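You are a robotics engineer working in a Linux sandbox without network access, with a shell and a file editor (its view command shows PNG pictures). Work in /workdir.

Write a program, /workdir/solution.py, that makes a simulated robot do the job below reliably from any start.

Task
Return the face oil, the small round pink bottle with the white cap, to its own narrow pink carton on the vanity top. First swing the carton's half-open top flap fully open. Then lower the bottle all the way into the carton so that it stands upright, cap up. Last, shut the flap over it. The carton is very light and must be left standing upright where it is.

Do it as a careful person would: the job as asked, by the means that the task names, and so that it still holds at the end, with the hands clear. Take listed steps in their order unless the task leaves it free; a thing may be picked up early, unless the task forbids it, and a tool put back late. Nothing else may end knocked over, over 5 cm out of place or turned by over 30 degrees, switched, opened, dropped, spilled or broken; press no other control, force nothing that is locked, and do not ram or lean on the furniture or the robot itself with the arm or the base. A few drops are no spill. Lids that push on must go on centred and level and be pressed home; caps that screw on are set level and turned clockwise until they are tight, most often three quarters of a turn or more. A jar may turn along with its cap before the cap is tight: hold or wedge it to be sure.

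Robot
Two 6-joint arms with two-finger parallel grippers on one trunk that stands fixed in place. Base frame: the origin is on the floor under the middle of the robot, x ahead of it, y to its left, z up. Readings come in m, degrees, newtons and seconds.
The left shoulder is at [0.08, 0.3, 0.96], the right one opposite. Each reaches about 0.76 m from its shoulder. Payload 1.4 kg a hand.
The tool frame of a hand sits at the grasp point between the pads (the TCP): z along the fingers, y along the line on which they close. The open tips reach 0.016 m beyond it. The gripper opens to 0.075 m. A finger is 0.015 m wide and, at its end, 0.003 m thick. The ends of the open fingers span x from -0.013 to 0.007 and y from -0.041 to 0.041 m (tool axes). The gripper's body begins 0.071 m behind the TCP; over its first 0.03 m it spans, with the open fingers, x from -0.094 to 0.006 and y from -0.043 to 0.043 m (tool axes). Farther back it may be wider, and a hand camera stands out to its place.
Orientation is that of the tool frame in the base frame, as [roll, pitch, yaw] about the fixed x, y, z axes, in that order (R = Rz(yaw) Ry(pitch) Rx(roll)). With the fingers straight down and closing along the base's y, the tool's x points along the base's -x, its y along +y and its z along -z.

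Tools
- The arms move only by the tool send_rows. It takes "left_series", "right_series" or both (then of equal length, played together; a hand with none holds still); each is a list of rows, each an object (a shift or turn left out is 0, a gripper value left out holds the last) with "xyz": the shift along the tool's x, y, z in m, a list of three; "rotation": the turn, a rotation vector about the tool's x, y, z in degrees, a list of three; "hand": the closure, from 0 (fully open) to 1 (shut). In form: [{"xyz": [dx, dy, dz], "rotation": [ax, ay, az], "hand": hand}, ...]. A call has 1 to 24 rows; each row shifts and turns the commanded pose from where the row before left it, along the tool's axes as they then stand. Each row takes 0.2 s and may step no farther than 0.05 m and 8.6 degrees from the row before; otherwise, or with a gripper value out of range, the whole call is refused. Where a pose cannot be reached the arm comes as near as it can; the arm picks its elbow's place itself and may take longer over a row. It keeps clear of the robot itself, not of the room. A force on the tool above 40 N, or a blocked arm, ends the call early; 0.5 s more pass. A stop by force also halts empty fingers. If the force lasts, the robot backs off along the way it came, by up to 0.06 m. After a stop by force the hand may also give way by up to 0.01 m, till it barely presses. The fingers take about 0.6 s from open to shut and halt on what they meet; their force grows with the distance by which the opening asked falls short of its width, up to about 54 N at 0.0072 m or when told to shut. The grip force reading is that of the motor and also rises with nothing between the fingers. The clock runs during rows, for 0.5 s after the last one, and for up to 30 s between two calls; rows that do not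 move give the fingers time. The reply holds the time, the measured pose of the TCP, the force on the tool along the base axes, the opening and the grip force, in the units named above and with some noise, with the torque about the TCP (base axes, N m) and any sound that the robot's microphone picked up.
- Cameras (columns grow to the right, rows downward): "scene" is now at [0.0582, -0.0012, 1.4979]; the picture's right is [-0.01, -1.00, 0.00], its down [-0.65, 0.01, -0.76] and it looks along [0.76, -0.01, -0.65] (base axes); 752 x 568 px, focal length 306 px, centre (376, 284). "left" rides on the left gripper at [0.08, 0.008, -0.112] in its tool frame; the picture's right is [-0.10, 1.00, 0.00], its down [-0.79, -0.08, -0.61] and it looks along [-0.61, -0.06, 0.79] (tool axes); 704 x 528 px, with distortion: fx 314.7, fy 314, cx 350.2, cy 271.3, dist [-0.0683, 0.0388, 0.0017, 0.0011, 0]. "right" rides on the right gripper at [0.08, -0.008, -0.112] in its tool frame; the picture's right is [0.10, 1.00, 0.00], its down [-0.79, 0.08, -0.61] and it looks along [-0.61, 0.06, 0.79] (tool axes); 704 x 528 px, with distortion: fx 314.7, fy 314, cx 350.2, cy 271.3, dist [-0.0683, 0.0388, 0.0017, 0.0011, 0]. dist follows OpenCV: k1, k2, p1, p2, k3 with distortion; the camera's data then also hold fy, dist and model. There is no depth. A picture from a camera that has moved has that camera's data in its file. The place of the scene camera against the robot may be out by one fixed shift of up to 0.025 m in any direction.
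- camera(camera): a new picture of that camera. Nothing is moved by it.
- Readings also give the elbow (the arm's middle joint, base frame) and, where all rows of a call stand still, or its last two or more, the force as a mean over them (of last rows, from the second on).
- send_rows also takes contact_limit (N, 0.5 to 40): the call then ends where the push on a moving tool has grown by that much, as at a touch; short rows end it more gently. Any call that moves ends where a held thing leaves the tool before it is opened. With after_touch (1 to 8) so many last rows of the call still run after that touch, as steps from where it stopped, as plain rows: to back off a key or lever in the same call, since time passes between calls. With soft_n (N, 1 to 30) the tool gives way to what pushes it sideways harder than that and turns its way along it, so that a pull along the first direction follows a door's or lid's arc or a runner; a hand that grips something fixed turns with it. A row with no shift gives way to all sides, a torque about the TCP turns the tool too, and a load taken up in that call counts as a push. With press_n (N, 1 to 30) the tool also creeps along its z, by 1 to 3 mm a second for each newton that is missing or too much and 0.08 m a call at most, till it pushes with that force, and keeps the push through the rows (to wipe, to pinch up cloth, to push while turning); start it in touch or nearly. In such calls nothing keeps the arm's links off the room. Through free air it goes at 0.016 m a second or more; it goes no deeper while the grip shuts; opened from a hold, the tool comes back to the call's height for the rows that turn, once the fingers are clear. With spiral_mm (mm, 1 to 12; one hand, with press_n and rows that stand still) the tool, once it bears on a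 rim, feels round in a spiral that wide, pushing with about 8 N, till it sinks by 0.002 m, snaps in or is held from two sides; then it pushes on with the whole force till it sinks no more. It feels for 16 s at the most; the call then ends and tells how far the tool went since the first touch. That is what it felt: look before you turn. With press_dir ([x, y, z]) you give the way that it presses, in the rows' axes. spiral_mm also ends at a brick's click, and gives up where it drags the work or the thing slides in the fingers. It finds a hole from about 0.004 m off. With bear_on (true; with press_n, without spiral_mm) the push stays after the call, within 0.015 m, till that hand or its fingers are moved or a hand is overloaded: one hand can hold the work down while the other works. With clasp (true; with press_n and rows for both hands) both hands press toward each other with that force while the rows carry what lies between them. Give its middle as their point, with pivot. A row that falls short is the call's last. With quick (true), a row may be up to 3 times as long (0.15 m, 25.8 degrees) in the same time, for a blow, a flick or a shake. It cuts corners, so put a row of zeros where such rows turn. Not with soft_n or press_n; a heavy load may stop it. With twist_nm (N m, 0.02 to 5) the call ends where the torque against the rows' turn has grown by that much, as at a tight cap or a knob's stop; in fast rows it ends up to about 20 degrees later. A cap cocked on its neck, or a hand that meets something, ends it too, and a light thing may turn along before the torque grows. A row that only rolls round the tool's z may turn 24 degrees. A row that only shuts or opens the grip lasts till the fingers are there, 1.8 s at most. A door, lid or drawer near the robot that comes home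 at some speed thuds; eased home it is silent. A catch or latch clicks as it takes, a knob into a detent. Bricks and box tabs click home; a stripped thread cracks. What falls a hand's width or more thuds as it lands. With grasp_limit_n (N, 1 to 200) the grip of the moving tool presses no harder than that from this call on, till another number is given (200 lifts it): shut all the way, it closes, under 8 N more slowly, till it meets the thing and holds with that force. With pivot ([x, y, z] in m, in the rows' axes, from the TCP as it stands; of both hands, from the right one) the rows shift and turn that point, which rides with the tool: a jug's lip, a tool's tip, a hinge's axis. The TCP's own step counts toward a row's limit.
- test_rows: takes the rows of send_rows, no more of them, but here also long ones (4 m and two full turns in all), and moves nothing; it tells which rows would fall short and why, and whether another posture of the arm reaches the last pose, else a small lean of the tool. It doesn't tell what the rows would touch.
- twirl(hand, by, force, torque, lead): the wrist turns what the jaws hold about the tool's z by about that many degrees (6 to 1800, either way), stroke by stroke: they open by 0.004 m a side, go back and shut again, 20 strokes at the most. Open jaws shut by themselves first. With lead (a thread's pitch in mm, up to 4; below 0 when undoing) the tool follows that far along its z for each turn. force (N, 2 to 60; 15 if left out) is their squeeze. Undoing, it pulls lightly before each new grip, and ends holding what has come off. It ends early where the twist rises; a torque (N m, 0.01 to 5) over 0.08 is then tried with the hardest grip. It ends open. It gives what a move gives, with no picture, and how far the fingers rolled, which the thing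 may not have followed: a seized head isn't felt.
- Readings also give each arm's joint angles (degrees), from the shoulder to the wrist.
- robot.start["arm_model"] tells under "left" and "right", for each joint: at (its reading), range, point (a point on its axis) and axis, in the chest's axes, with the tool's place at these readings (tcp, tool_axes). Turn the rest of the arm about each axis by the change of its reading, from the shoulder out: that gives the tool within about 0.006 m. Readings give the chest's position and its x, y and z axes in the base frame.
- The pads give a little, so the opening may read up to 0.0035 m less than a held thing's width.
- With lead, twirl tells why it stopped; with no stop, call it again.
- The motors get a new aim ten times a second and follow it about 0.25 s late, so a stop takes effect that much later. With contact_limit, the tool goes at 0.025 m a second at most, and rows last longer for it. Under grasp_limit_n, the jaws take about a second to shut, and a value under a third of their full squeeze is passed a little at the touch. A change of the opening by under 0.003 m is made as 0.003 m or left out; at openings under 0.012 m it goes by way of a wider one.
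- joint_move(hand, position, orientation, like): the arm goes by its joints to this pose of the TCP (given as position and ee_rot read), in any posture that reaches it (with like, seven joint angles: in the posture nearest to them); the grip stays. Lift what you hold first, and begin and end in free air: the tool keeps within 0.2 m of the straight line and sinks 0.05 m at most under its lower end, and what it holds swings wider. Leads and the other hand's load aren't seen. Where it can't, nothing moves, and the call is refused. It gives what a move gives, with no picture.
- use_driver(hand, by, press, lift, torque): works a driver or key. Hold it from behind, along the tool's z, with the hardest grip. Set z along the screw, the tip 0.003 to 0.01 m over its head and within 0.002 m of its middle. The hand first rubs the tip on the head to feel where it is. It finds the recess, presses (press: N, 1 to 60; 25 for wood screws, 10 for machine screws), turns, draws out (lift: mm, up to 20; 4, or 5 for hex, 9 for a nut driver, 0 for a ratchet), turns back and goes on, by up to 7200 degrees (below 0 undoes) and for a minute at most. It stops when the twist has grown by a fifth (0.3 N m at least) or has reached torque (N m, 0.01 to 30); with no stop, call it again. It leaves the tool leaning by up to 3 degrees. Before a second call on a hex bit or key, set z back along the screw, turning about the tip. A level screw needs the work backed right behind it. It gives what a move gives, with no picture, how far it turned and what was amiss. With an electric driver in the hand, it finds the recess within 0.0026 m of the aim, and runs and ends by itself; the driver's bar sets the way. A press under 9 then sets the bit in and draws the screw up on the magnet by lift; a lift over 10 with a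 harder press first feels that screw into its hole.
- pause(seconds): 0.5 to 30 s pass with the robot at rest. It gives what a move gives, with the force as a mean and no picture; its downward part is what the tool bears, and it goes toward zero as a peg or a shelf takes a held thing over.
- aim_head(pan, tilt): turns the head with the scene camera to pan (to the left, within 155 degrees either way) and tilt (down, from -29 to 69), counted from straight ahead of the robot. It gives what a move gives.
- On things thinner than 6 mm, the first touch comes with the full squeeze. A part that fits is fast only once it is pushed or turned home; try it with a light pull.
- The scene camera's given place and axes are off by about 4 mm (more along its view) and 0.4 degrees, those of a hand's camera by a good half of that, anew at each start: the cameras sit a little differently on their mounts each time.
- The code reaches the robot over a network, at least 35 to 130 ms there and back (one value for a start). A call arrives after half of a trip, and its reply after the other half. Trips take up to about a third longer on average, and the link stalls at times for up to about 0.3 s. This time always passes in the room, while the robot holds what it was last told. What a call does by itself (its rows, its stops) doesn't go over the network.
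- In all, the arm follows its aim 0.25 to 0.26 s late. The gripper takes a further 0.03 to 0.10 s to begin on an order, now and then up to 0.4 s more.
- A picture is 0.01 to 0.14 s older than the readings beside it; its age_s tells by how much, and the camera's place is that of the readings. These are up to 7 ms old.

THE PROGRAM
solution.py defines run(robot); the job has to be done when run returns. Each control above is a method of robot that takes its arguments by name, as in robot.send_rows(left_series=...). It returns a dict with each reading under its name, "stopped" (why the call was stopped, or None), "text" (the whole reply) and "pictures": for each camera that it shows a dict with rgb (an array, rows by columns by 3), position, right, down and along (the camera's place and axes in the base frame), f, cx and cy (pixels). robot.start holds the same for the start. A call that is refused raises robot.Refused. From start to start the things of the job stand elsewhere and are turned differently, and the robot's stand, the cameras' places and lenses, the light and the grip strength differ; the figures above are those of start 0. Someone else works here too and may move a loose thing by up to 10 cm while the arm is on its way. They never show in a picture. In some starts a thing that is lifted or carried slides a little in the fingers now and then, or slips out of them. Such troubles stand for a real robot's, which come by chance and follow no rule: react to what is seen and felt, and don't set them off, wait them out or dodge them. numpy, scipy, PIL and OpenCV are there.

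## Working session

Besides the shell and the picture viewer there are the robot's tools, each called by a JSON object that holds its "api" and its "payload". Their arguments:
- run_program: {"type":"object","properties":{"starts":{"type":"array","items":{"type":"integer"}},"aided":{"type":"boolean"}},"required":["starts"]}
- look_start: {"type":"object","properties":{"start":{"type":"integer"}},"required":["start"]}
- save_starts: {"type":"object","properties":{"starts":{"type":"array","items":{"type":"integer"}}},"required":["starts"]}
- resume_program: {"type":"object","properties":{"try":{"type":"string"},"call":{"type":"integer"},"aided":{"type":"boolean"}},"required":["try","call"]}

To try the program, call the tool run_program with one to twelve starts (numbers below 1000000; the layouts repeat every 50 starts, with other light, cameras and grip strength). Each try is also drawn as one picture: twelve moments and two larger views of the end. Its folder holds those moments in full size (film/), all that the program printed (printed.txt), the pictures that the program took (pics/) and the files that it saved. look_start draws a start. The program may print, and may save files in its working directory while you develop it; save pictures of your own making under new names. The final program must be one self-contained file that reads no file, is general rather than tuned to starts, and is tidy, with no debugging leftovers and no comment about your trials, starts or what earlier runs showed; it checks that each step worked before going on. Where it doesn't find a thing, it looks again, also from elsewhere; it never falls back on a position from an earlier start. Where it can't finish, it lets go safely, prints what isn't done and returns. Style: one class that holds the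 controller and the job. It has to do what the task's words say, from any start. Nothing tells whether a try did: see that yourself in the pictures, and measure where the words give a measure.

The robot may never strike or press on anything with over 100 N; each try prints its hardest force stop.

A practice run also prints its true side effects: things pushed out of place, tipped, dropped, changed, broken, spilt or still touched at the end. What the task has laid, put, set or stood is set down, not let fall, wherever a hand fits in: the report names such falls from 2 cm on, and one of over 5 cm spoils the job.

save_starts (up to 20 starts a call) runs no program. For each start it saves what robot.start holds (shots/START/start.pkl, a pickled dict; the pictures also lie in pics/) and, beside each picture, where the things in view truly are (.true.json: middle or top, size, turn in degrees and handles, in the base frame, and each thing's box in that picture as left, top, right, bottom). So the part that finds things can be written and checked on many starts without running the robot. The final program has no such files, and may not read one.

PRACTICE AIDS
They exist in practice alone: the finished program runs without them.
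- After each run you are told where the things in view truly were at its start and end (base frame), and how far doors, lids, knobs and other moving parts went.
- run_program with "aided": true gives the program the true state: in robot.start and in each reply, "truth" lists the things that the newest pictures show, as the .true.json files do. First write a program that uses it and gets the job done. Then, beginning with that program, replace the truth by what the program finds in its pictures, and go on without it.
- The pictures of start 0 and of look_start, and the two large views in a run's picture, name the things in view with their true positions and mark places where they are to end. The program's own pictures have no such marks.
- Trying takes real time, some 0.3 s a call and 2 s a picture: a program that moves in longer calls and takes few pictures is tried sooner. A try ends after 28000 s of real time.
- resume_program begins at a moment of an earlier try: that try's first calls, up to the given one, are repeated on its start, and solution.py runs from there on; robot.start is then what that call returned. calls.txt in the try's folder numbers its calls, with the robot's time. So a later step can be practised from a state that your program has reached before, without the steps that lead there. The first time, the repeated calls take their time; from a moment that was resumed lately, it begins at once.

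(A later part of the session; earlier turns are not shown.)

```bash
cd /workdir/dev; cat p3_solid.py p4_core.py
```

```text
# ---------------------------------------------------------------- clearances

def block(xs, ys, zs):
    return np.array([[x, y, z] for x in xs for y in ys for z in zs], float)


def drum(radius, low, high, middle=(0, 0), sides=10):
    ring = [radius / np.cos(np.pi / sides) * heading(2 * np.pi * k / sides) for k in range(sides)]
    return np.array([p + [*middle, z] for p in ring for z in (low, high)])


def solid(pieces, spacing):
    """Convex pieces as their face planes, with points spread along their edges."""
    planes, points = [], []
    for corners in pieces:
        hull = ConvexHull(corners)
        normals = hull.equations[:, :3]
        planes.append(np.unique(hull.equations.round(6), axis=0))
        points.append(corners[hull.vertices])
        edges = {tuple(sorted(np.delete(face, k))) for i, face in enumerate(hull.simplices) for k in range(3)
                 if normals[i] @ normals[hull.neighbors[i, k]] < 0.98}
        for a, b in (corners[list(edge)] for edge in edges):
            points.append(np.linspace(a, b, int(np.linalg.norm(b - a) / spacing) + 2)[1:-1])
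    points = np.vstack(points)
    middle = (points.min(0) + points.max(0)) / 2
    return SimpleNamespace(pieces=pieces, planes=np.vstack(planes), points=points, middle=middle,
                           radius=np.linalg.norm(points - middle, axis=1).max(),
                           firsts=np.cumsum([0] + [len(p) for p in planes[:-1]]))


def distance(body, T, points):
    """How far the points, carried by T, stay outside the body at the least."""
    planes = body.planes @ T
    beyond = planes[:, :3] @ points.T + planes[:, 3:]
    return min(piece.max(0).min() for piece in np.split(beyond, body.firsts[1:]))


def gap(one, at_one, two, at_two):
    T = inverse(at_one) @ at_two
    apart = np.linalg.norm(carry(T, two.middle) - one.middle) - one.radius - two.radius
    return apart if apart > 0.03 else min(distance(one, T, two.points), distance(two, inverse(T), one.points))


def room_between(bodies, scene):
    """The least gap between (solid, pose) bodies and a scene of (solid, pose, margin)."""
    return min((gap(*body, other, at) - margin for body in bodies for other, at, margin in scene), default=1.0)


def penalty(*rooms):
    """Grows as any of these spare distances runs out."""
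    return np.inf if min(rooms) < 0 else float(np.exp(-np.array(rooms) / 0.006).sum())


def shortest_path(lengths, passable):
    """The shortest path from node 0 to node 1 along passable edges, which are tested only as needed."""
    passable = lru_cache(None)(passable)
    while True:
        following, path = dijkstra(lengths, indices=1, return_predecessors=True)[1], [0]
        if following[0] < 0:
            return None
        while path[-1] != 1:
            path.append(following[path[-1]])
        barred = next(((a, b) for a, b in zip(path, path[1:]) if not passable(a, b)), None)
        if barred is None:
            return path
        lengths[barred] = lengths[barred[::-1]] = 0


def cost_of(plan):
    return plan.cost


@lru_cache(None)
def gripper(opening):
    both = [finger_corners(opening, side) for side in (-1, 1)]
    return solid([corners[a:b] for corners in both for a, b in ((0, 16), (12, 20), (16, 24))] + [
        block((-0.094, 0.007), (-0.046, 0.046), (-0.097, -0.059)), drum(0.033, -0.2, -0.095, (-0.0435, 0), 8),
        block((-0.01, 0.075), (-0.018, 0.018), (-0.135, -0.11)),
        block((0.068, 0.102), (-0.023, 0.023), (-0.137, -0.1))], 0.015)


def arm_bodies(hand, T, opening):
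    q = joint_angles(hand, T)
    points, pan = arm_chain(hand, q)[0], turn(q[0] * UP)
    return [(gripper(round(opening, 3)), T), (CUFF, frame(pan @ turn([0, sum(q[1:4]), 0]), points[2])),
            (FOREARM, frame(pan @ turn([0, sum(q[1:3]), 0]), points[1]))]


CUFF = solid([block((-0.08, 0.04), (-0.04, 0.04), (-0.03, WRIST + 0.03))], 0.04)
FOREARM = solid([block((-0.06, 0.04), (-0.04, 0.04), (-0.04, FORE))], 0.06)
CARTON = solid([BOUNDS["carton"]], 0.008)
WALLS = solid([block(xs, ys, (RIM - 0.02, RIM)) for side in (-1, 1) for xs, ys in (
    (side * np.array([HALF_LONG - 0.001, HALF_LONG]), (-HALF_WIDE, HALF_WIDE)),
    ((-HALF_LONG, HALF_LONG), side * np.array([HALF_WIDE - 0.001, HALF_WIDE])))], 0.002)
BOTTLE = solid([drum(BODY_R, 0, SHOULDER), drum(CAP_R, SHOULDER, BOTTLE_H)], 0.015)
LID = solid([block((-FLAP_LONG, 0), (-HALF_WIDE, HALF_WIDE), (-0.0005, 0.0005)),
             block((-TAB_AT - 0.0005, -TAB_AT + 0.0005), (-TAB_HALF, TAB_HALF), (-TAB_LONG, 0))], 0.003)
LID_POINTS = np.vstack([LID.points, block(np.arange(-0.041, -0.01, 0.003), np.arange(-0.015, 0.016, 0.003), [0])])
RIM_POINTS = WALLS.points[WALLS.points[:, 2] > RIM - 1e-4]
WEDGE = solid([np.vstack([finger_corners(0, side)[:16] for side in (-1, 1)])], 1)
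# The vanity and what stands on it, seen from the foot of the paper roll: the top, the basin's rim, the tap, the
# roll, four bottles, the cosmetics rack, the things in the corner, and the mirror's foot, yoke and head.
MIRROR = frame(turn(34 * DEG * UP), [-0.097, -0.158, 0.293])
VANITY = solid([block((-0.26, 0.3), (-0.4, 1.0), (-0.3, 0)), block((-0.22, 0.24), (0.395, 0.88), (0, 0.008)),
                block((0.05, 0.25), (0.55, 0.78), (0, 0.12)), drum(0.056, 0, 0.29),
                drum(0.033, 0, 0.14, (0.053, 0.086), 6), drum(0.033, 0, 0.205, (0.108, 0.14), 6),
                drum(0.055, 0, 0.275, (0.193, 0.219), 6), drum(0.03, 0, 0.13, (0.029, -0.142), 6),
                block((0.07, 0.26), (-0.05, 0.13), (0, 0.15)), block((-0.24, 0.1), (-0.42, -0.26), (0, 0.17)),
                drum(0.085, 0, 0.06, MIRROR[:2, 3], 8),
                carry(MIRROR, np.vstack([block((-0.145, 0.145), (-0.02, 0.02), (-0.06, 0.02)),
                                         block((-0.05, 0.05), (-0.02, 0.02), (-0.25, -0.15))])),
                carry(MIRROR @ frame(turn([-53 * DEG, 0, 0])), drum(0.122, -0.026, 0.026, sides=14))], 0.1)
# Grips on the cap, from steep to nearly level: the hand, and the bottle's pose in its tool frame.
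GRIPS = [(hand, inverse(frame(axes, CAP_GRIP - axes @ TIP_CORNER)))
         for hand in SIDE for axes in (pointing(0, pitch * DEG) for pitch in (58, 52, 64, 44, 70, 36, 76))]
# Further grips, on the body or across the cap, which serve only for turning a lying bottle round.
ODD_GRIPS = [(hand, inverse(frame(axes, height * UP + axes @ (0.003 * UP - TIP))))
             for height, pitches in ((0.02, range(42, 139, 16)), (0.055, range(42, 139, 16)), (0.091, (88, 100)))
             for hand in SIDE for axes in (pointing(0, pitch * DEG, roll) for pitch in pitches for roll in (0, np.pi))]
# Where the top is free for standing the bottle aside.
SPOTS = block((-0.195, -0.13, -0.065, 0, 0.06), (0.04, 0.12, 0.2, 0.28, 0.35), [0])


def first_touch(points, axes, spot, sign):
    """Slides shut fingertips with these axes along sign * z through the spot (x, y) till they meet the points.

    Gives the tool's pose, the point that is met, and how much the way changes if the hand strays aside."""
    start = frame(axes, [*spot, points[0, 2] - sign * 0.06] - axes @ TIP)
    planes = WEDGE.planes @ inverse(start)
    strays = 0.004 * np.array([[0, 0, 0], [1, 0, 0], [-1, 0, 0], [0, 1, 0], [0, -1, 0]])
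    rate = sign * planes[:, 2] + 1e-9
    travel = (planes[:, :3] @ points.T + planes[:, 3:] + (strays @ planes[:, :3].T)[..., None]) / rate[:, None]
    enter, leave = travel[:, rate > 0].max(1), travel[:, rate < 0].min(1)
    met = np.where(enter < leave, enter, 1)
    first = met.min(1)
    stray = np.abs(first - first[0]).max() if first[0] < 1 else 1.0
    return shifted(start, sign * min(first[0], 0.08) * UP), points[np.argmin(met[0])], stray


# ---------------------------------------------------------------- the controller and the job

# Entries of the estimated state. Of an arm: fixed joint offsets, the joints' play at the moment and
# the camera's seat; the head camera's seat; small changes to the poses of the things; the flap's angle.
OFFSET = {"left": np.arange(0, 6), "right": np.arange(18, 24)}
PLAY = {hand: entries + 6 for hand, entries in OFFSET.items()}
SEAT = {"left": np.arange(12, 18), "right": np.arange(30, 36), "scene": np.arange(36, 42)}
POSE = {"carton": np.arange(42, 48), "bottle": np.arange(48, 54)}
FLAP = 54
OFFSET_SPREAD = np.array([0.7, 1.3, 1.3, 2.2, 2.0, 2.6]) * DEG
PLAY_SPREAD = np.array([0.10, 0.12, 0.15, 0.15, 0.15, 0.20]) * DEG
BACKLASH = 0.2 * DEG
# How far a joint's aim has to lead its reading, going down and going up.
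LAG = np.array([[-0.24, -0.68, -0.82, -0.4, -0.3, -0.28], [0.29, 0.6, 0.22, 0.6, 0.4, 0.35]]) * DEG
STRAY = np.array([15, 15, 20, 25, 30, 40]) * DEG
STIFFNESS = np.array([80, 80, 80, 10, 10, 10])
PARTS = {"carton": ("carton", "flap"), "bottle": ("bottle",)}
RESTS = {"carton": [frame(turn(yaw * DEG * UP)) for yaw in range(0, 360, 15)],
         "bottle": [frame()] + [lying(yaw * DEG) for yaw in range(0, 360, 15)]}
HOME = {hand: frame(pointing(-10 * side * DEG, 30 * DEG), [0.28, 0.27 * side, 1.08]) for hand, side in SIDE.items()}


def resting(name, T, shift, yaw):
    """Spread of the pose T of a thing that stands or lies on the top; the bottle has no turn about its axis."""
    up = np.abs(T[2, :3]) > 0.7
    return np.concatenate([np.where(up, 2e-4, shift), np.where(up & [True, True, name == "carton"], yaw, 1e-3)])


class FaceOilJob:
    """Keeps one estimate of both arms, the cameras and the things, and does the job by it.

    A step that goes amiss raises RuntimeError; the hands then draw back, and the step begins anew."""

    def __init__(self, robot):
        self.robot = robot
        self.reading = robot.start
        self.x, self.spread = np.zeros(FLAP + 1), np.eye(FLAP + 1)
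        self.base = {}
        self.carrier = None
        self.packed = False
        self.roll = None
        self.setbacks = 0
        self.arms = {}
        for hand, side in SIDE.items():
            read = self.read_pose(hand)
            seat = inverse(read) @ prepare(robot.start["pictures"][hand]).pose
            seat[:3, 3] = LENS * [1, side, 1]
            self.arms[hand] = SimpleNamespace(seat=seat, seat_checks=0, aim=read, angles=joint_angles(hand, read),
                                              slack=0.0, lag=LAG.copy())
            self.forget(OFFSET[hand], OFFSET_SPREAD)
            self.forget(PLAY[hand], PLAY_SPREAD)
            self.forget(SEAT[hand], [0.002] * 3 + [0.004] * 3)
        self.forget(SEAT["scene"], [0.012] * 3 + [0.007] * 3)
        self.set_flap(45 * DEG, 5 * DEG)

    # ------------------------------------------------------------ the estimate

    def forget(self, entries, sizes):
        self.spread[entries, :] = 0
        self.spread[:, entries] = 0
        self.spread[entries, entries] = np.square(sizes)

    def shake(self, name, sizes, height=0.0):
        """Allows for a thing's having shifted, or turned about its point at that height."""
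        lever = np.eye(6)
        lever[0, 4], lever[1, 3] = -height, height
        self.spread[np.ix_(POSE[name], POSE[name])] += lever @ np.diag(np.square(sizes)) @ lever.T

    def put(self, name, pose, sizes):
        self.base[name] = pose
        self.x[POSE[name]] = 0
        self.forget(POSE[name], sizes)

    def put_down(self, name, pose, shift, yaw):
        self.put(name, settled(pose), resting(name, settled(pose), shift, yaw))

    def nudge(self, name, shift, yaw):
        """Allows for a thing's having shifted and turned on the top."""
        self.shake(name, resting(name, self.pose(name), shift, yaw), 0 if name == "carton" else CAP_FOOT / 2)

    def guess(self):
        """A copy of the estimate on which a guess can be tried out."""
        other = copy(self)
        other.x, other.spread, other.base = self.x.copy(), self.spread.copy(), dict(self.base)
        return other

    def adopt(self, guess):
        self.x, self.spread, self.base = guess.x, guess.spread, guess.base

    def set_flap(self, angle, doubt):
        self.x[FLAP] = angle
        self.forget([FLAP], [doubt])

    def hand_over(self, carrier):
        """From now on the bottle rides with that hand, or with none."""
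        bottle, self.carrier = self.pose("bottle"), carrier
        self.put("bottle", inverse(self.pose(carrier)) @ bottle if carrier else bottle, [1e-4] * 6)

    def read_pose(self, hand):
        R = Rotation.from_euler("xyz", self.reading[hand + "_ee_rot"], degrees=True).as_matrix()
        return frame(R, self.reading[hand + "_position"])

    def opening(self, hand):
        return max(self.reading[hand + "_opening"], 0.0)

    def pose(self, name, x=None):
        """Where a hand or a thing truly is."""
        x = self.x if x is None else x
        if name in SIDE:
            arm = self.arms[name]
            return tool_pose(name, arm.angles + x[OFFSET[name]] + x[PLAY[name]] + [arm.slack, 0, 0, 0, 0, 0])
        if name == "flap":
            return self.pose("carton", x) @ flap_frame(x[FLAP])
        T = self.base[name] @ twist(x[POSE[name]])
        return self.pose(self.carrier, x) @ T if name == "bottle" and self.carrier else T

    def doubt(self, hand):
        """How unsure the hand's place is against the carton's, as a length."""
        def apart(x):
            return self.pose(hand, x)[:3, 3] - (self.pose("carton", x)[:3, 3] if "carton" in self.base else 0)
        J = np.column_stack([apart(self.x + 1e-6 * step) - apart(self.x) for step in np.eye(FLAP + 1)]) / 1e-6
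        return np.sqrt(np.linalg.eigvalsh(J @ self.spread @ J.T)[2])

    def lens_pose(self, pic, x):
        if pic.camera == "scene":
            return pic.pose @ twist(x[SEAT["scene"]])
        return self.pose(pic.camera, x) @ self.arms[pic.camera].seat @ twist(x[SEAT[pic.camera]])

    def parts_in(self, pic, x):
        view = inverse(self.lens_pose(pic, x))
        return {part: view @ self.pose(part, x) for name in self.base for part in PARTS[name]}

    def free_entries(self, pic):
        hands = [hand for hand in SIDE if hand in (pic.camera, self.carrier)]
        return np.concatenate([SEAT[pic.camera], [FLAP]] + [POSE[name] for name in self.base]
                              + [entries[hand] for hand in hands for entries in (OFFSET, PLAY)])

    # ------------------------------------------------------------ looking

    def picture(self, camera):
        """A new picture, with the robot's own arms marked as covering it."""
        pic = prepare(self.robot.camera(camera=camera)["pictures"][camera])
        pic.camera = camera
        if camera in SIDE and self.arms[camera].seat_checks < 2 and self.opening(camera) > OPEN - 0.0008:
            self.check_seat(pic)
        view = inverse(self.lens_pose(pic, self.x))
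        farthest = max([carry(view, self.pose(name)[:3, 3] + 0.1 * UP)[2] for name in self.base], default=9)
        for hand in SIDE:
            pieces = [carry(view @ T, piece) for body, T in arm_bodies(hand, self.pose(hand), self.opening(hand))
                      for piece in body.pieces]
            for piece in pieces[:6] if hand == camera else pieces:
                if piece[:, 2].min() < farthest + 0.03:
                    hide(pic, piece, 5 if camera == OTHER[hand] else 3)
        return pic

    def check_seat(self, pic):
        """Finds how the hand's camera sits from where it shows the open fingers."""
        arm, entries = self.arms[pic.camera], SEAT[pic.camera]
        fit = fit_edges(pic, lambda x: {"tool": inverse(arm.seat @ twist(x[entries]))},
                        lambda parts: finger_edges(pic, parts), entries, self.x, self.spread, self.x, (7, 5, 3, 2))
        if fit.support.get("tool", 0) > 0.5:
            self.x, self.spread = fit.x, fit.spread
            arm.seat_checks += 1

    def fit(self, pic, names, lead, spin=0.0):
        """Fits the named parts to the picture, after sliding the thing `lead` to where it is seen."""
        x = self.x.copy()
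        x[POSE[lead][5]] += spin
        place, free = (lambda state: self.parts_in(pic, state)), self.free_entries(pic)
        parts = place(x)
        J = pixel_shifts(pic, place, x, free, BOUNDS[lead].mean(0)[None], np.array([lead]))[0]
        doubt = J @ self.spread @ J.T
        reach = min(3 * np.sqrt(np.linalg.eigvalsh(doubt)[1]), 160)
        if reach > 9 and not (lead == "bottle" and self.carrier):
            shift, _ = slide(pic, {part: parts[part] for part in PARTS[lead]}, reach)
            x += self.spread @ J.T @ np.linalg.solve(doubt + np.eye(2), shift)
        reaches, spacing = ((4, 3, 2, 2), 2.5) if pic.camera == "scene" else ((9, 6, 4, 3, 2, 2), 4)
        fit = fit_edges(pic, place, lambda parts: thing_edges(pic, parts, names, spacing),
                        free, self.x, self.spread, x, reaches)
        borne_out = [part for part in names if part == lead or fit.support.get(part, 1) > 0.45]
        if len(borne_out) < len(names) and fit.support.get(lead, 0) > 0.3:
            better = self.fit(pic, borne_out, lead, spin)
            better.support, better.count = {**fit.support, **better.support}, {**fit.count, **better.count}
            return better
        fit.reach, fit.merit = reach, fit.support.get(lead, 0) - 0.06 * max(fit.surprise - 3.5, 0)
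        return fit

    def match(self, pic, name):
        """Refines the estimate by the picture, following a thing that was nudged a little. True if the thing
        is about where it was thought to be, False if it isn't, None if the picture can't tell."""
        names, spread = [part for thing in self.base for part in PARTS[thing]], self.spread.copy()
        fit = self.fit(pic, names, name)
        vague = fit.reach > 20
        if fit.count.get(name, 0) < (45 if vague and pic.camera in SIDE else 12):
            return None
        if fit.merit < 0.68:
            if name == "bottle" and self.carrier:
                self.shake(name, [0.003] * 3 + [0.1, 0.1, 0.001], BOTTLE_H)
            else:
                self.nudge(name, 0.006, 0.15)
            nudged = max((self.fit(pic, names, name, spin) for spin in ((0, -0.2, 0.2) if name == "carton" else (0,))),
                         key=lambda other: other.merit * (other.count.get(name, 0) >= 12))
            self.spread = spread
            if nudged.merit > max(fit.merit + 0.08, 0.64) and nudged.count[name] >= 12:
                fit = nudged
        if fit.merit < (0.68 if vague else 0.52):
            return False
        self.x, self.spread = fit.x, fit.spread
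        return True

    def look(self, camera, name):
        return self.match(self.picture(camera), name)

    def confirm(self, name, *cameras):
        """Asks one camera after the other till one can tell if the thing is in its place; once a step has
        gone amiss twice, a camera that misses it is overruled by one that shows it."""
        for camera in cameras:
            seen = self.look(camera, name)
            if seen:
                return
            if seen is False and self.setbacks < 2:
                break
        raise RuntimeError(f"the {name} isn't where it was")

    def read_flap(self, cameras, sides=1):
        """Finds the flap at whatever angle it stands, on any of so many sides of the carton, from what the
        cameras show together; False if they don't show it well."""
        pics, expected, guesses = [self.picture(camera) for camera in cameras], self.x[FLAP], []
        self.forget([FLAP], [8 * DEG])
        for pic in pics:
            self.match(pic, "carton")
        for side in range(sides):
            turned = self.guess()
            if side:
                turned.put_down("carton", self.pose("carton") @ frame(turn(side * np.pi / 2 * UP)), 0.004, 0.08)
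            colours = np.array([flap_colours(pic, turned.parts_in(pic, turned.x)) for pic in pics])
            for angle in {expected, *FLAP_ANGLES[[i for gains in (*colours, colours.sum(0)) for i in peaks(gains, 2)]]}:
                guess = turned.guess()
                guess.set_flap(angle, 5 * DEG)
                guess.evidence = {"carton": 4 * (side == 0), "flap": 0}
                for pic in pics:
                    fit = guess.fit(pic, PARTS["carton"], "carton")
                    guess.x, guess.spread = fit.x, fit.spread
                    for part, support in fit.support.items():
                        guess.evidence[part] += (support - 0.45) * fit.count[part]
                guess.evidence["flap"] *= min(0.5 + guess.x[FLAP] / (40 * DEG), 1)  # a shut flap shares the rim's edges
                guess.evidence["flap"] += 15 * np.interp(guess.x[FLAP], FLAP_ANGLES, colours.sum(0))
                guesses.append(guess)
        best = max(guesses, key=lambda guess: guess.evidence["flap"] + guess.evidence["carton"] / 2)
        if best.evidence["flap"] < 6 or best.evidence["carton"] < 20:
            return False
        self.adopt(best)
        return True

    def search(self, pic, name):
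        """Looks all over the picture for a thing of unknown place, in any way that it may rest."""
        lens, (vanity, at_vanity, _) = self.lens_pose(pic, self.x), self.scene()[0]
        if name == "bottle":
            for part in PARTS["carton"]:
                hide(pic, carry(inverse(lens) @ self.pose(part), BOUNDS[part]), 1)
        found, middle = [], (0.05 if name == "carton" else CAP_FOOT / 2) * UP
        for pixel, rest in product(pink_spots(pic, 4 if pic.camera == "scene" else 9)[:24], RESTS[name]):
            way, core = lens[:3, :3] @ rays(pic, pixel), carry(rest, middle)
            spot = lens[:3, 3] + way * (TOP + core[2] - lens[2, 3]) / way[2]
            free = distance(vanity, inverse(at_vanity), spot[None]) > 0
            if way[2] < 0 and free and 0.25 < spot[0] < 0.82 and abs(spot[1]) < 0.5:
                T = inverse(lens) @ shifted(rest, spot - core)
                parts = {name: T, "flap": T @ flap_frame(self.x[FLAP])}
                score = slide(pic, {part: parts[part] for part in PARTS[name]}, 0.035 * pic.f[0] / T[2, 3])[1]
                found.append((score + 0.1 * stands(rest), lens @ T))
        best, least = None, 1.1
        for score, T in sorted(found, key=lambda entry: -entry[0])[:10]:
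            guess = self.guess()
            guess.put_down(name, T, 0.02, 0.2)
            fit = guess.fit(pic, PARTS[name], name)
            guess.x, guess.spread, merit = fit.x, fit.spread, fit.merit + score + 0.3 * fit.support.get("flap", 0)
            if fit.support.get(name, 0) > 0.6 and fit.count[name] >= 12 and merit > least:
                best, least = guess, merit
        if best:
            self.adopt(best)
        return bool(best)

    def find(self, camera, name):
        """Looks for a thing where it was last seen standing, and else all over."""
        pic = self.picture(camera)
        return name in self.base and stands(self.pose(name)) and self.match(pic, name) or self.search(pic, name)

    def cap_in_carton(self):
        """Whether the white cap shows in the carton's dark mouth; None if no camera can tell."""
        for camera in ("scene", *SIDE):
            pic = self.picture(camera)
            if self.match(pic, "carton"):
                parts = self.parts_in(pic, self.x)
                spots = carry(parts["carton"], drum(0.003, FLOOR + BOTTLE_H, FLOOR + BOTTLE_H))
                pixels = project(pic, spots)
                if (trace(parts, spots / spots[:, 2:])[0] > spots[:, 2]).all() and not sample(pic.hidden, pixels).any():
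                    return bool(np.median(sample(pic.maps, pixels)[:, 1]) > -0.55)
        return None

    # ------------------------------------------------------------ moving

    def take(self, reply):
        """Takes in new readings; what was known of the joints' play fades as they move."""
        self.reading = reply
        for hand, arm in self.arms.items():
            angles = joint_angles(hand, self.read_pose(hand))
            moved = np.abs(angles - arm.angles)
            arm.slack = np.clip(arm.slack - (angles[0] - arm.angles[0]), -BACKLASH, BACKLASH)
            arm.angles = angles
            kept = np.exp(-moved / (6 * DEG) - moved.max() / (20 * DEG))
            entries = PLAY[hand]
            self.x[entries] *= kept
            self.spread[entries, :] *= kept[:, None]
            self.spread[:, entries] *= kept
            self.spread[entries, entries] += PLAY_SPREAD ** 2 * (1 - kept ** 2)

    def send(self, hand, aims, **options):
        """Leads the arm's aim through these poses."""
        arm, rows = self.arms[hand], []
        for target in aims:
            start, whole = arm.aim, inverse(arm.aim) @ target
            count = 1 + int(max(np.linalg.norm(whole[:3, 3]) / 0.048, np.linalg.norm(turn_vector(whole[:3, :3])) / (8.3 * DEG)))
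            for k in range(count):
                step = inverse(arm.aim) @ between(start, target, (k + 1) / count)
                xyz, rotation = step[:3, 3].round(4), (turn_vector(step[:3, :3]) / DEG).round(2)
                arm.aim = arm.aim @ frame(turn(rotation * DEG), xyz)
                rows.append({"xyz": xyz.tolist(), "rotation": rotation.tolist()})
        for first in range(0, len(rows), 24):
            self.take(self.robot.send_rows(**{hand + "_series": rows[first:first + 24]}, **options))
            if self.reading["stopped"]:
                arm.aim = self.read_pose(hand)
                raise RuntimeError(f"the {hand} arm was stopped: {self.reading['stopped']}")

    def follow(self, hand, poses, free=True):
        """One row for each pose. Every joint is aimed past its goal by what its friction holds back,
        and a move that ends in free air shows anew how much that is."""
        arm = self.arms[hand]
        at, aim = arm.angles.copy(), joint_angles(hand, arm.aim)
        aims, way, run = [], np.zeros(6, int), np.zeros(6)
        link = at[0] + arm.slack
        for i, T in enumerate(poses):
            goal = joint_angles(hand, T) - self.x[OFFSET[hand]] - self.x[PLAY[hand]]
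            if abs(goal[0] - link) > 0.04 * DEG:
                link, goal[0] = goal[0], goal[0] + BACKLASH * np.sign(goal[0] - link)
            else:
                goal[0] = at[0]
            moves = np.abs(goal - at) > 0.04 * DEG
            new = np.where(moves, goal > at, way)
            lag = arm.lag[new, np.arange(6)]
            if i == 0:
                aims += list(np.linspace(aim, np.where(moves, at + lag, aim), 4)[1:])
            run = np.where(new == way, run, 0) + moves * np.abs(goal - at)
            at, way, aim = np.where(moves, goal, at), new, np.where(moves, goal + lag, aim)
            aims.append(aim)
        self.send(hand, [tool_pose(hand, np.clip(q, LOW, HIGH)) for q in aims])
        if free:
            news = np.clip(aim - arm.angles - arm.lag[way, np.arange(6)], -0.5 * DEG, 0.5 * DEG) * (run > 0.12 * DEG)
            arm.lag += 0.3 * news + 0.08 * np.outer([-1, 1], news * (2 * way - 1))

    def go(self, hand, goal, pace=0.005, free=True):
        """Straight to the goal, easing in at its end."""
        start = self.pose(hand)
        self.follow(hand, [between(start, goal, share) for share in eased(span(start, goal), pace)], free)

    def lean(self, hand, force):
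        """Bears down with the fingertips: each soft joint is aimed as far ahead as its share of the force asks."""
        arm = self.arms[hand]
        heights = [carry(tool_pose(hand, arm.angles + step), TIP)[2] for step in 1e-6 * np.eye(7, 6)]
        torque = force * (heights[6] - np.array(heights[:6])) / 1e-6
        friction = arm.lag.mean(0) + np.clip(torque / 0.05, -1, 1) * np.diff(arm.lag, axis=0)[0] / 2
        aims = np.linspace(joint_angles(hand, arm.aim), arm.angles + friction + torque / STIFFNESS, 9)[1:]
        self.send(hand, [tool_pose(hand, np.clip(q, LOW, HIGH)) for q in aims])

    def miss(self, hand, goal, point=TIP):
        return carry(self.pose(hand), point) - carry(goal, point)

    def settle(self, hand, goal, tolerance=0.0015, point=TIP):
        """Goes to the goal till the hand's point has come to rest near enough."""
        for k in range(4):
            if np.linalg.norm(self.miss(hand, goal, point)) > tolerance * (1 + k / 4):
                self.go(hand, goal, 0.003)

    def squeeze(self, hand, opening, **options):
        self.take(self.robot.send_rows(**{hand + "_series": [{"hand": float(np.clip(1 - opening / OPEN, 0, 1))}]}, **options))
```

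```bash
cd /workdir/dev; cat p5_plan.py; cat d_log.py
```

```text
    # ------------------------------------------------------------ planning

    def scene(self, *names):
        """The vanity and the named things or arms as (solid, pose, margin)."""
        lens = self.lens_pose(self.roll.pic, self.x)
        way = lens[:3, :3] @ rays(self.roll.pic, self.roll.pixel)
        spot = lens[:3, 3] + way * (ROLL_TOP - lens[2, 3]) / way[2]
        scene = [(VANITY, frame(None, [*spot[:2], TOP]), 0.004)]
        for name in names:
            if name in SIDE:
                scene += [(*body, 0.003) for body in self.bodies(name, self.pose(name))]
            elif name == "carton" and name in self.base:
                scene += [(CARTON, self.pose(name), 0.003), (LID, self.pose("flap"), 0.003)]
            elif name == "bottle" and name in self.base and not self.carrier:
                scene.append((BOTTLE, self.pose(name), 0.005))
        return scene

    def bodies(self, hand, T):
        """The arm's solids, and the bottle if it carries that, with the tool at T."""
        load = [(BOTTLE, T @ self.held())] if self.carrier == hand else []
        return arm_bodies(hand, T, self.opening(hand)) + load

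    def held(self):
        return inverse(self.pose(self.carrier)) @ self.pose("bottle")

    def joint_room(self, hand, T):
        """How far the joints stay from their limits, as a length."""
        q = joint_angles(hand, T) - self.x[OFFSET[hand]]
        return 0.04 * np.minimum(q - LOW, HIGH - q).min()

    def room(self, hand, T, opening, scene):
        spare = self.joint_room(hand, T)
        return spare if spare < 0 else min(spare, room_between(arm_bodies(hand, T, opening), scene))

    def bearings(self, hand, place, width, step):
        """Headings of the fingers around the one in which the arm points at the place."""
        own = np.arctan2(place[1] - 0.3 * SIDE[hand], place[0] - 0.06)
        return [own + off * DEG for off in sorted(range(-width, width + 1, step), key=abs)]

    def way_in(self, hand, T, opening, scene, slopes, up=UP):
        """The roomiest of the straight ways that lead to T from behind and above, as a vector back from T."""
        back = -unit(T[:3, 2] - (T[:3, 2] @ up) * up)
        ways = [np.cos(slope * DEG) * back + np.sin(slope * DEG) * up for slope in slopes]
        rooms = [min(self.room(hand, shifted(T, far * way), opening, scene) + 0.004 - 0.1 * far
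                     for far in (0.01, 0.022, 0.04)) for way in ways]
        return ways[np.argmax(rooms)], max(rooms)

    def way_out(self, hand):
        """The straight way, as a shift, on which the hand gains room soonest."""
        T, scene = self.pose(hand), self.scene("carton", "bottle", OTHER[hand])
        back = np.arctan2(-T[1, 2], -T[0, 2])
        ways = [np.cos(slope * DEG) * heading(back + aside * DEG) + np.sin(slope * DEG) * UP
                for slope in (0, 25, 50, 70) for aside in (0, -35, 35, -75, 75)] + [UP]

        def crowding(way):
            stops = [shifted(T, far * way) for far in (0.005, 0.012, 0.024, 0.04)]
            return sum(np.exp(-room_between(self.bodies(hand, stop), scene) / 0.005) * weight
                       + 100 * (self.joint_room(hand, stop) < 0) for stop, weight in zip(stops, (1, 2, 3, 5)))
        return 0.04 * min(ways, key=crowding)

    def route(self, hand, goal):
        """Legs, straight in the joints, that lead the hand clear of everything to the goal: by way of stops
        behind and above both ends, or else of stops picked at random."""
        scene, start = self.scene("carton", "bottle", OTHER[hand]), self.pose(hand)
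        ends = [(T, room_between(self.bodies(hand, T), scene)) for T in (start, goal)]
        handy = [HOME[hand]] + [shifted(T, above * UP - behind * unit(T[:3, 2] * [1, 1, 0])) for T in (start, goal)
                                for behind, above in ((0, 0.04), (0.04, 0.02), (0.04, 0.07), (0, 0.09), (0.09, 0.04),
                                                      (0.09, 0.12), (0.16, 0.1))]
        dice = np.random.default_rng(self.setbacks)

        def stray():
            a, b = (joint_angles(hand, T) for T in dice.choice([start, goal, start, goal, *handy[::4]], 2))
            return tool_pose(hand, a + dice.random() * (b - a) + dice.random() * dice.normal(0, STRAY))

        for share, extra in ((1, 0), (0.7, 0), (0.7, 60), (0.5, 160)):
            wanted = share * min(0.009 + 2 * self.doubt(hand), 0.028)

            def free(T):
                needed = min([wanted] + [room - 0.003 + 0.15 * span(end, T) for end, room in ends])
                return room_between(self.bodies(hand, T), scene) >= needed

            stops = [start, goal] + [T for T in handy + [stray() for _ in range(extra)]
                                     if self.joint_room(hand, T) > 0 and free(T)]
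            path = shortest_path(np.array([[span(A, B) + 0.02 for A in stops] for B in stops]), lambda a, b: all(
                map(free, dice.permutation(joint_line(hand, stops[a], stops[b], 0.012)))))
            if path:
                return [stops[i] for i in path[1:]]
        raise RuntimeError(f"the {hand} hand has no clear way")

    def viewpoint(self, hand, name, far, height=0.07, busy=()):
        """A roomy pose from which the hand's camera looks down on a thing, past the other thing; busy are poses
        that the other hand will take, and are best seen from the side."""
        target, lens = carry(self.pose(name), height * UP), self.arms[hand].seat[:3, 3]
        scene = self.scene("carton", "bottle", OTHER[hand])
        scene += [(*body, 0.01) for T in busy for body in self.bodies(OTHER[hand], T)]
        others = [self.pose(other)[:3, 3] for other in self.base if other != name and not self.carrier]
        options = []
        for (k, azimuth), pitch, more in product(enumerate(self.bearings(hand, target, 60, 12)), (40, 50, 28, 62),
                                                 (0, 0.04, 0.09)):
            R = pointing(azimuth, pitch * DEG)
            T = frame(R, target - R @ (lens + (far + more) * SIGHT))
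            cost = 0.03 * k + abs(pitch - 42) / 60 + 8 * more + penalty(self.room(hand, T, OPEN, scene) / 2)
            for spot in others:
                ahead, aside = ((spot - carry(T, lens)) @ turn(azimuth * UP))[:2]
                cost += np.exp(-(aside / (0.02 + 0.1 * abs(ahead))) ** 2) * (1.5 if ahead < far else 0.6)
            options.append((cost + sum((unit(B[:2, 2]) @ heading(azimuth)[:2]) ** 2 for B in busy[:1]), T))
        cost, T = min(options, key=lambda option: option[0])
        if cost == np.inf:
            raise RuntimeError(f"the {hand} hand has no place to look from")
        return T

    def swings(self, hand, angles, scene, fine):
        """Ways for the shut fingertips to push the flap through these angles, from a coarse or a fine choice."""
        carton, sign = self.pose("carton"), np.sign(angles[-1] - angles[0])
        pitches, rolls = ((66, 76, 84, 91, 97), range(-96, 97, 24)) if fine else ((58, 71, 84, 97), range(-80, 81, 40))
        for azimuth, pitch, roll in product(self.bearings(hand, carton[:3, 3], 72, 6 if fine else 9), pitches, rolls):
            R = pointing(azimuth, pitch * DEG, roll * DEG)
            if self.joint_room(hand, frame(R, carry(carton, [0, 0, RIM + 0.015]) - R @ TIP)) < -0.002:
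                continue
            axes = carton[:3, :3].T @ R
            across = float(np.clip(-0.014 * unit(axes[:2, 2])[1], -0.011, 0.011))
            for anchor in [(-0.027, across), (-0.034, across), (-0.021, 1.25 * across), (-0.027, 1.3 * across)
                           ][:4 if fine else 2 if sign > 0 else 3]:
                poses, least = [], np.ones(4)
                for F in map(flap_frame, angles):
                    T, point, stray = first_touch(LID_POINTS, F[:3, :3].T @ axes, anchor, sign)
                    T = F @ shifted(T, -sign * 0.004 * UP)
                    lever = -point[0] - (0.0175 if sign > 0 else 0.0115)
                    if stray > 0.008 or lever < 0 or gap(gripper(0), T, LID, F) < 0:
                        break
                    beside = gap(gripper(0), T, CARTON, np.eye(4)) - 0.002
                    least = np.minimum(least, [2 * (0.008 - stray), 0.004 + 2 * lever, 2 * beside,
                                               self.room(hand, carton @ T, 0, scene)])
                    if least.min() < 0:
                        break
                    poses.append(carton @ T)
                else:
                    yield SimpleNamespace(hand=hand, axes=axes, anchor=anchor, sign=sign, poses=poses,
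                                          reach=angles[-1], cost=penalty(*least) + abs(roll) / 300)

    def holds(self, hand, angles, scene):
        """Ways to hold the carton by its walls while the flap swings through these angles."""
        carton = self.pose("carton")
        things = scene + [(CARTON, carton, 0.003), (LID, carton @ flap_frame(angles[0]), 0.003)]
        for face, pitch, inside in product(range(4), (56, 62, 68, 74, 80), (0.016, 0.026)):
            half, width = (HALF_LONG, 2 * HALF_WIDE) if face % 2 == 0 else (HALF_WIDE, 2 * HALF_LONG)
            axes = pointing(face * np.pi / 2, pitch * DEG)
            T = frame(axes, (inside - half) * heading(face * np.pi / 2) - axes @ TIP)
            T[2, 3] += max(0.014 - carry(T, gripper(OPEN).points)[:, 2].min(), 0.03)
            room = self.room(hand, carton @ T, OPEN, things)
            if room > 0:
                way, on_way = self.way_in(hand, carton @ T, OPEN, things, (15, 40, 70))
                free = min(gap(gripper(width), T, LID, flap_frame(angle)) for angle in angles) - 0.002
                yield SimpleNamespace(hand=hand, at=T, width=width, way=way,
                                      cost=penalty(room, on_way, 2 * free) + 0.2 * (inside < 0.02))

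    def presses(self, hand, angles, scene):
        """Ways to hold the carton down with shut fingertips on its rim, far from the hinge."""
        carton = self.pose("carton")
        things = scene + [(CARTON, carton, 0), (LID, carton @ flap_frame(angles[0]), 0)]
        for azimuth, pitch, roll in product(self.bearings(hand, carton[:3, 3], 72, 9), (62, 74, 86), (0, -40, 40)):
            axes = carton[:3, :3].T @ pointing(azimuth, pitch * DEG, roll * DEG)
            across = float(np.clip(-0.025 * unit(axes[:2, 2])[1], -0.011, 0.011))
            for along in (-0.014, -0.006):
                T, point, stray = first_touch(RIM_POINTS, axes, (along, across), -1)
                room = self.room(hand, carton @ T, 0, scene) if stray < 0.006 and point[0] < 0 else 0
                if room > 0:
                    raised = shifted(T, 0.005 * UP)
                    way, on_way = self.way_in(hand, carton @ raised, 0, things, (10, 30, 55))
                    free = min(gap(gripper(0), raised, LID, flap_frame(angle)) for angle in angles) - 0.002
                    yield SimpleNamespace(hand=hand, at=T, width=0, way=way, cost=abs(roll) / 200 + penalty(
                        room, 2 * on_way, 2 * free, 2 * (0.006 - stray)))

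    def plan_stage(self, start, end, scene, fine):
        """The swing that takes the flap from start to end with the most room, and for opening it, the other
        hand's hold on the empty carton."""
        carton, angles, pairs = self.pose("carton"), flap_angles(start, end), []
        for hand in SIDE:
            holds = [None]
            if end > start:
                holds = [*self.holds(OTHER[hand], angles, scene), *self.presses(OTHER[hand], angles, scene)]
                holds = [hold for hold in holds if hold.cost < np.inf]
            pairs += product(holds, self.swings(hand, angles, scene, fine) if holds else [])
        best = SimpleNamespace(cost=np.inf)
        for hope, hold, swing in sorted(((swing.cost + (hold.cost if hold else 0), hold, swing) for hold, swing in pairs),
                                        key=lambda entry: entry[0])[:3000]:
            if hope >= best.cost:
                break
            other = [(*body, 0.004) for body in arm_bodies(hold.hand, carton @ hold.at, hold.width)] if hold else []
            cost = hope
            for T in swing.poses:
                if cost < best.cost:
                    cost = max(cost, hope + 2 * penalty(room_between([(gripper(0), T)], other)))
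            if cost < best.cost:
                things = scene + other + [(CARTON, carton, 0), (LID, carton @ flap_frame(start), 0)]
                way, on_way = self.way_in(swing.hand, swing.poses[0], 0, things, (0, 20, 45, 70))
                plan = SimpleNamespace(cost=cost + penalty(2 * on_way), hold=hold, swing=swing, way=way)
                best = min(best, plan, key=cost_of)
        return best

    def plan_stages(self, end, scene, fine):
        """The stages, one or more, that take the flap from where it stands to this end."""
        start, best = self.x[FLAP], SimpleNamespace(cost=np.inf, stages=[])
        stage = lru_cache(None)(lambda a, b: self.plan_stage(a, b, scene, fine))
        for rests in ([], [102], [84], [120], [66], [138], [76, 116]):
            rests = [rest * DEG for rest in rests if (rest * DEG - start) * np.sign(end - start) > 12 * DEG]
            angles = sorted([start, end] + rests, reverse=bool(end < start))
            plan = SimpleNamespace(cost=0, stages=[])
            for a, b in zip(angles, angles[1:]):
                if plan.cost < best.cost:
                    plan.stages.append(stage(a, b))
                    plan.cost += plan.stages[-1].cost + 0.6
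            best = min(best, plan, key=cost_of)
            if best.cost < 3.2 + 0.9 * len(best.stages) + 0.5 * bool(rests):
                break
        return best

    def plan_flap(self, end):
        """The stages for taking the flap to this end, and whether the bottle has to make way for them."""
        for fine in (False, True):
            plan = self.plan_stages(end, self.scene("bottle"), fine)
            freer = self.plan_stages(end, self.scene(), fine) if plan.cost > 5.2 and "bottle" in self.base else plan
            if freer.cost < np.inf:
                return (freer.stages, True) if freer.cost < plan.cost - 1 else (plan.stages, False)
        raise RuntimeError("the hands can't get at the flap")

    def lowering(self, hand, held, only=None):
        """The heading in which the hand takes the bottle, held like this, deepest into the open carton."""
        carton, scene, best = self.pose("carton"), self.scene(), SimpleNamespace(cost=np.inf)
        rim = [(WALLS, carton, 0.0018), (LID, carton @ flap_frame(FLAP_STOP), 0.004)]
        for azimuth in self.bearings(hand, carton[:3, 3], 72, 6) if only is None else [only]:
            def at(z):
                return holding(held, azimuth, frame(None, carry(carton, z * UP)))
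            room = min(self.room(hand, at(z), 0.03, scene) for z in (RIM + 0.018, 0.01))
            if room > 0:
                lowest = next((z for z in np.arange(FLOOR, 0.04, 0.001)
                               if room_between([(gripper(0.027), at(z))], rim) > 0), np.inf)
                cost = 1.5 * penalty(room) + lowest / 0.006 + 3 * (lowest > 0.022)
                best = min(best, SimpleNamespace(cost=cost, azimuth=azimuth, lowest=lowest), key=cost_of)
        return best

    def grasping(self, hand, held, rest):
        """The roomiest pose in which the hand holds the bottle like this while it stands or lies at rest."""
        scene, best = self.scene("carton"), SimpleNamespace(cost=np.inf)
        if stands(rest):
            rest = frame(None, rest[:3, 3])
            opening, slopes, azimuths = 0.05, (30, 50, 70), self.bearings(hand, rest[:3, 3], 72, 12)
        else:
            scene[0] = (*scene[0][:2], 0.0)
            opening, slopes, azimuths = girth(held) + 0.01, (0, 30), np.arange(-42, 43, 6) * DEG
        for azimuth in azimuths:
            T = holding(held, azimuth, rest)
            room = self.joint_room(hand, shifted(T, 0.035 * UP))
            room = min(room, self.room(hand, T, opening, scene)) if room > 0 else room
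            if penalty(room) < best.cost:
                way, on_way = self.way_in(hand, T, opening, scene, slopes, rest[:3, 2])
                plan = SimpleNamespace(cost=penalty(room, on_way), hand=hand, pose=T, way=way, opening=opening,
                                       azimuth=azimuth, rest=rest)
                best = min(best, plan, key=cost_of)
        return best

    def best_grasp(self, options):
        """The cheapest grasping among options of (further cost, hand, grip, pose at rest)."""
        best = SimpleNamespace(cost=np.inf)
        for cost, *option in sorted(options, key=lambda option: option[0]):
            if cost < best.cost:
                plan = self.grasping(*option)
                plan.cost += cost
                best = min(best, plan, key=cost_of)
        return best

    def plan_pick(self, rest, grips):
        return self.best_grasp((*grip, rest) for grip in grips)

    def packing_grips(self):
        """The GRIPS, each with what it costs to lower the bottle by it."""
        return [(self.lowering(*grip).cost, *grip) for grip in GRIPS]

    def free_places(self, rests, stages=()):
        """Poses at rest for the bottle with their costs, by their room from the things and the arms in these stages."""
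        scene, carton = self.scene("carton"), self.pose("carton")
        for stage in stages:
            poses = [(stage.hold.hand, carton @ stage.hold.at, stage.hold.way, OPEN)]
            poses += [(stage.swing.hand, T, stage.way, 0) for T in stage.swing.poses]
            scene += [(*body, 0.005) for hand, T, way, opening in poses for far in (0, 0.05)
                      for body in arm_bodies(hand, shifted(T, far * way), opening)]
        places = [(penalty(*[room_between([(BOTTLE, shifted(T, lift * UP))], some) / 3 - 0.004
                             for lift, some in ((0.06, scene[:1]), (0, scene[1:]))]) + (not stands(T)), T)
                  for T in (shifted(rest, spot) for spot in carry(scene[0][1], SPOTS) for rest in rests)]
        return sorted((place for place in places if place[0] < np.inf), key=lambda place: place[0])

    def plan_parking(self, stages):
        """The grips and the place for setting the bottle down out of these stages' way, handy for being packed."""
        now, packing, best = self.pose("bottle"), self.packing_grips(), SimpleNamespace(cost=np.inf)
        grips, rests = (GRIPS, RESTS["bottle"][:1]) if stands(now) else (GRIPS + ODD_GRIPS, RESTS["bottle"][::2])
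        picks = sorted(((self.grasping(*grip, now).cost, *grip) for grip in grips), key=lambda pick: pick[0])[:14]
        least = min(grip[0] for grip in packing)
        for crowding, rest in self.free_places(rests, stages):
            onward = [(self.grasping(hand, held, rest).cost + abs(np.arccos(-held[2, 2]) - 0.9), cost, hand, held)
                      for cost, hand, held in picks if 2 * crowding + cost + least < best.cost]
            cost = 2 * crowding + min((second + first for second, first, _, _ in onward), default=np.inf)
            if cost + least < best.cost:
                plan = SimpleNamespace(cost=cost + self.plan_pick(rest, packing).cost, rest=rest,
                                       grips=[(second, hand, held) for second, _, hand, held in onward])
                best = min(best, plan, key=cost_of)
        return best



import pickle, time, traceback
np.set_printoptions(linewidth=220, suppress=True)
def _ang(R): return '(%.0f %.0f %.0f)'%(np.arctan2(R[1,2],R[0,2])/DEG,np.arccos(-R[2,2])/DEG,np.arctan2(R[2,1],-R[2,0])/DEG)
LOG = open('say.txt', 'w')
_print = print
def print(*a, **k):
    _print(*a, **k)
    if 'file' not in k: _print(*a, file=LOG, flush=True)
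class Dev(FaceOilJob):
    npic = 0; depth = 0; fits = []; nf = 0
    def __init__(s, robot):
        s.T = {}; s.log = []; s.moves = []
        cam = robot.camera
        class W:
            Refused = robot.Refused
            def __getattr__(w, n):
                f = getattr(robot, n)
                if not callable(f): return f
                def g(**k):
                    r = f(**k); s.ncall += 1
                    for t in r.get('truth', []) or []: s.T[t['name']] = t
                    if n == 'camera': s.npic += 1; s.fresh = {t['name'] for t in r.get('truth', []) or []}
                    txt = r.get('text', '')
                    for line in txt.split('\n'):
                        if any(w in line.lower() for w in ('sound', 'click', 'thud', 'heard', 'microphone')): s.say('SOUND', line[:160])
                    if r.get('stopped'): s.say('STOPPED', r['stopped'])
                    return r
                return g
        s.ncall = 0
        super().__init__(W())
    def say(s, *a): print('%5.1f c%d' % (s.reading['time'], s.ncall), ' ' * s.depth, *a, file=LOG, flush=True)
    def tr(s):
        d = s.T
        if not d: return ''
        o = d.get('oil box', {}); b = d.get('face oil bottle', {})
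        return '| T flap %s box %s %s tilt %s bot %s %s' % (d.get('face oil box flap', {}).get('now'), o.get('top', [0])[:2], o.get('yaw', -90) + 90, d.get('face oil box', {}).get('tilt'), b.get('centre'), b.get('tilt'))
    def est(s):
        o = ''
        if 'carton' in s.base:
            C = s.pose('carton'); o += 'flap %.1f box %s %.1f' % (s.x[FLAP] / DEG, C[:2, 3].round(4), np.arctan2(C[1, 0], C[0, 0]) / DEG)
        if 'bottle' in s.base:
            B = s.pose('bottle'); o += ' bot %s %.1f' % (carry(B, [0, 0, .0425]).round(4), np.arccos(min(B[2, 2], 1)) / DEG)
        return o
    def fit(s, *a):
        f = super().fit(*a); s.fits.append(f); return f
    def match(s, pic, name):
        s.fits = []; r = super().match(pic, name); s.last = ([f for f in s.fits if f.x is s.x] or s.fits)[0]; s.nf = len(s.fits); return r
    def sup(s): f = s.last; return ' '.join('%s %.2f/%d' % (k[:3], v, f.count.get(k, 0)) for k, v in sorted(f.support.items())) + ' su %.1f' % f.surprise + '*' * (s.nf > 2)
    def keep(s, pic):
        s.log.append(dict(n=s.npic, camera=pic.camera, x=s.x.copy(), spread=s.spread.astype(np.float32), base=dict(s.base), carrier=s.carrier, truth=dict(s.T),
                          arms={h: dict(vars(a)) for h, a in s.arms.items()}, reading={k: v for k, v in s.reading.items() if k not in ('pictures', 'truth')}))
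    def picture(s, camera):
        pic = super().picture(camera); s.keep(pic); return pic
    def look(s, camera, name):
        r = super().look(camera, name); s.say('look#%d' % s.npic, camera, name, r, s.sup(), '|', s.est(), s.tr()); return r
    def adopt(s, g): super().adopt(g); s.ev = {k: round(v) for k, v in getattr(g, 'evidence', {}).items()}
    def read_flap(s, *a):
        s.ev = None; r = super().read_flap(*a); s.say('read_flap#%d' % s.npic, r, s.ev, '|', s.est(), s.tr()); return r
    def find(s, camera, name):
        r = super().find(camera, name); s.say('find#%d' % s.npic, camera, name, r, '|', s.est(), s.tr()); return r
    def cap_in_carton(s):
        r = super().cap_in_carton(); s.say('cap#%d' % s.npic, r); return r
    def search(s, pic, name):
        r = super().search(pic, name); s.say('search#%d' % s.npic, name, r, '|', s.est(), s.tr()); return r
    def go(s, hand, goal, *a, **k):
        super().go(hand, goal, *a, **k); s.say('go', hand, goal[:3, 3].round(4), 'miss', (s.miss(hand, goal) * 1e3).round(1), 'F', s.reading[hand + '_ft_force'])
    def follow(s, hand, poses, free=True):
        a = s.arms[hand]; before, a0, lag = a.angles.copy(), joint_angles(hand, a.aim), a.lag.copy()
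        G = np.array([joint_angles(hand, T) - s.x[OFFSET[hand]] - s.x[PLAY[hand]] for T in poses])
        super().follow(hand, poses, free); s.moves.append((hand, free, before, a0, lag, G, joint_angles(hand, a.aim), a.angles.copy()))
    def lean(s, hand, force):
        P = s.pose(hand); super().lean(hand, force); s.say('lean', hand, force, 'moved', (s.miss(hand, P) * 1e3).round(1), 'F', s.reading[hand + '_ft_force'])
    def squeeze(s, hand, opening, **k):
        super().squeeze(hand, opening, **k); s.say('squeeze', hand, round(opening, 4), s.opening(hand), s.reading[hand + '_gripper_force'])
    def route(s, hand, goal):
        r = super().route(hand, goal); s.say('route', hand, len(r), goal[:3, 3].round(3), _ang(goal), 'doubt %.4f' % s.doubt(hand)); return r
    def plan_stages(s, *a):
        p = super().plan_stages(*a)
        s.say('PLAN flap c%.1f' % p.cost, ' ; '.join('%.0f c%.1f %s push %s%s' % (k.swing.reach / DEG, k.cost, (('grip' if k.hold.width else 'press') + _ang(k.hold.at)) if k.hold else '', k.swing.hand, _ang(k.swing.axes)) for k in p.stages if k.cost < np.inf)); return p
    def plan_pick(s, *a):
        p = super().plan_pick(*a)
        if p.cost < np.inf and not getattr(s, 'quiet', 0): s.say('PLAN pick c%.1f' % p.cost, p.hand, _ang(p.pose), 'in bottle', _ang(inverse(p.rest) @ p.pose), 'open', p.opening)
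        return p
    def plan_parking(s, *a):
        s.quiet = 1
        p = super().plan_parking(*a); s.quiet = 0; s.say('PLAN park c%.1f' % p.cost, p.cost < np.inf and (p.rest[:3, 3].round(3), p.rest[:3, 2].round(2))); return p
def _wrap(name):
    def f(s, *a, **k):
        s.say('>>', name); s.depth += 1
        try: return getattr(FaceOilJob, name)(s, *a, **k)
        finally: s.depth -= 1
    setattr(Dev, name, f)
for _n in ('get_ready', 'open_flap', 'pack_bottle', 'shut_flap', 'recover', 'hold_carton', 'push_flap', 'park_bottle', 'set_bottle_down', 'find_bottle', 'release_carton', 'pick_bottle', 'lower_bottle'): _wrap(_n)
def run(robot):
    s = Dev(robot)
    try: s.run()
    except Exception: traceback.print_exc()
    finally:
        s.say('END', s.est(), s.tr(), 'cpu %.0f' % time.process_time())
        pickle.dump(s.log, open('log.pkl', 'wb')); pickle.dump(s.moves, open('moves.pkl', 'wb'))
```

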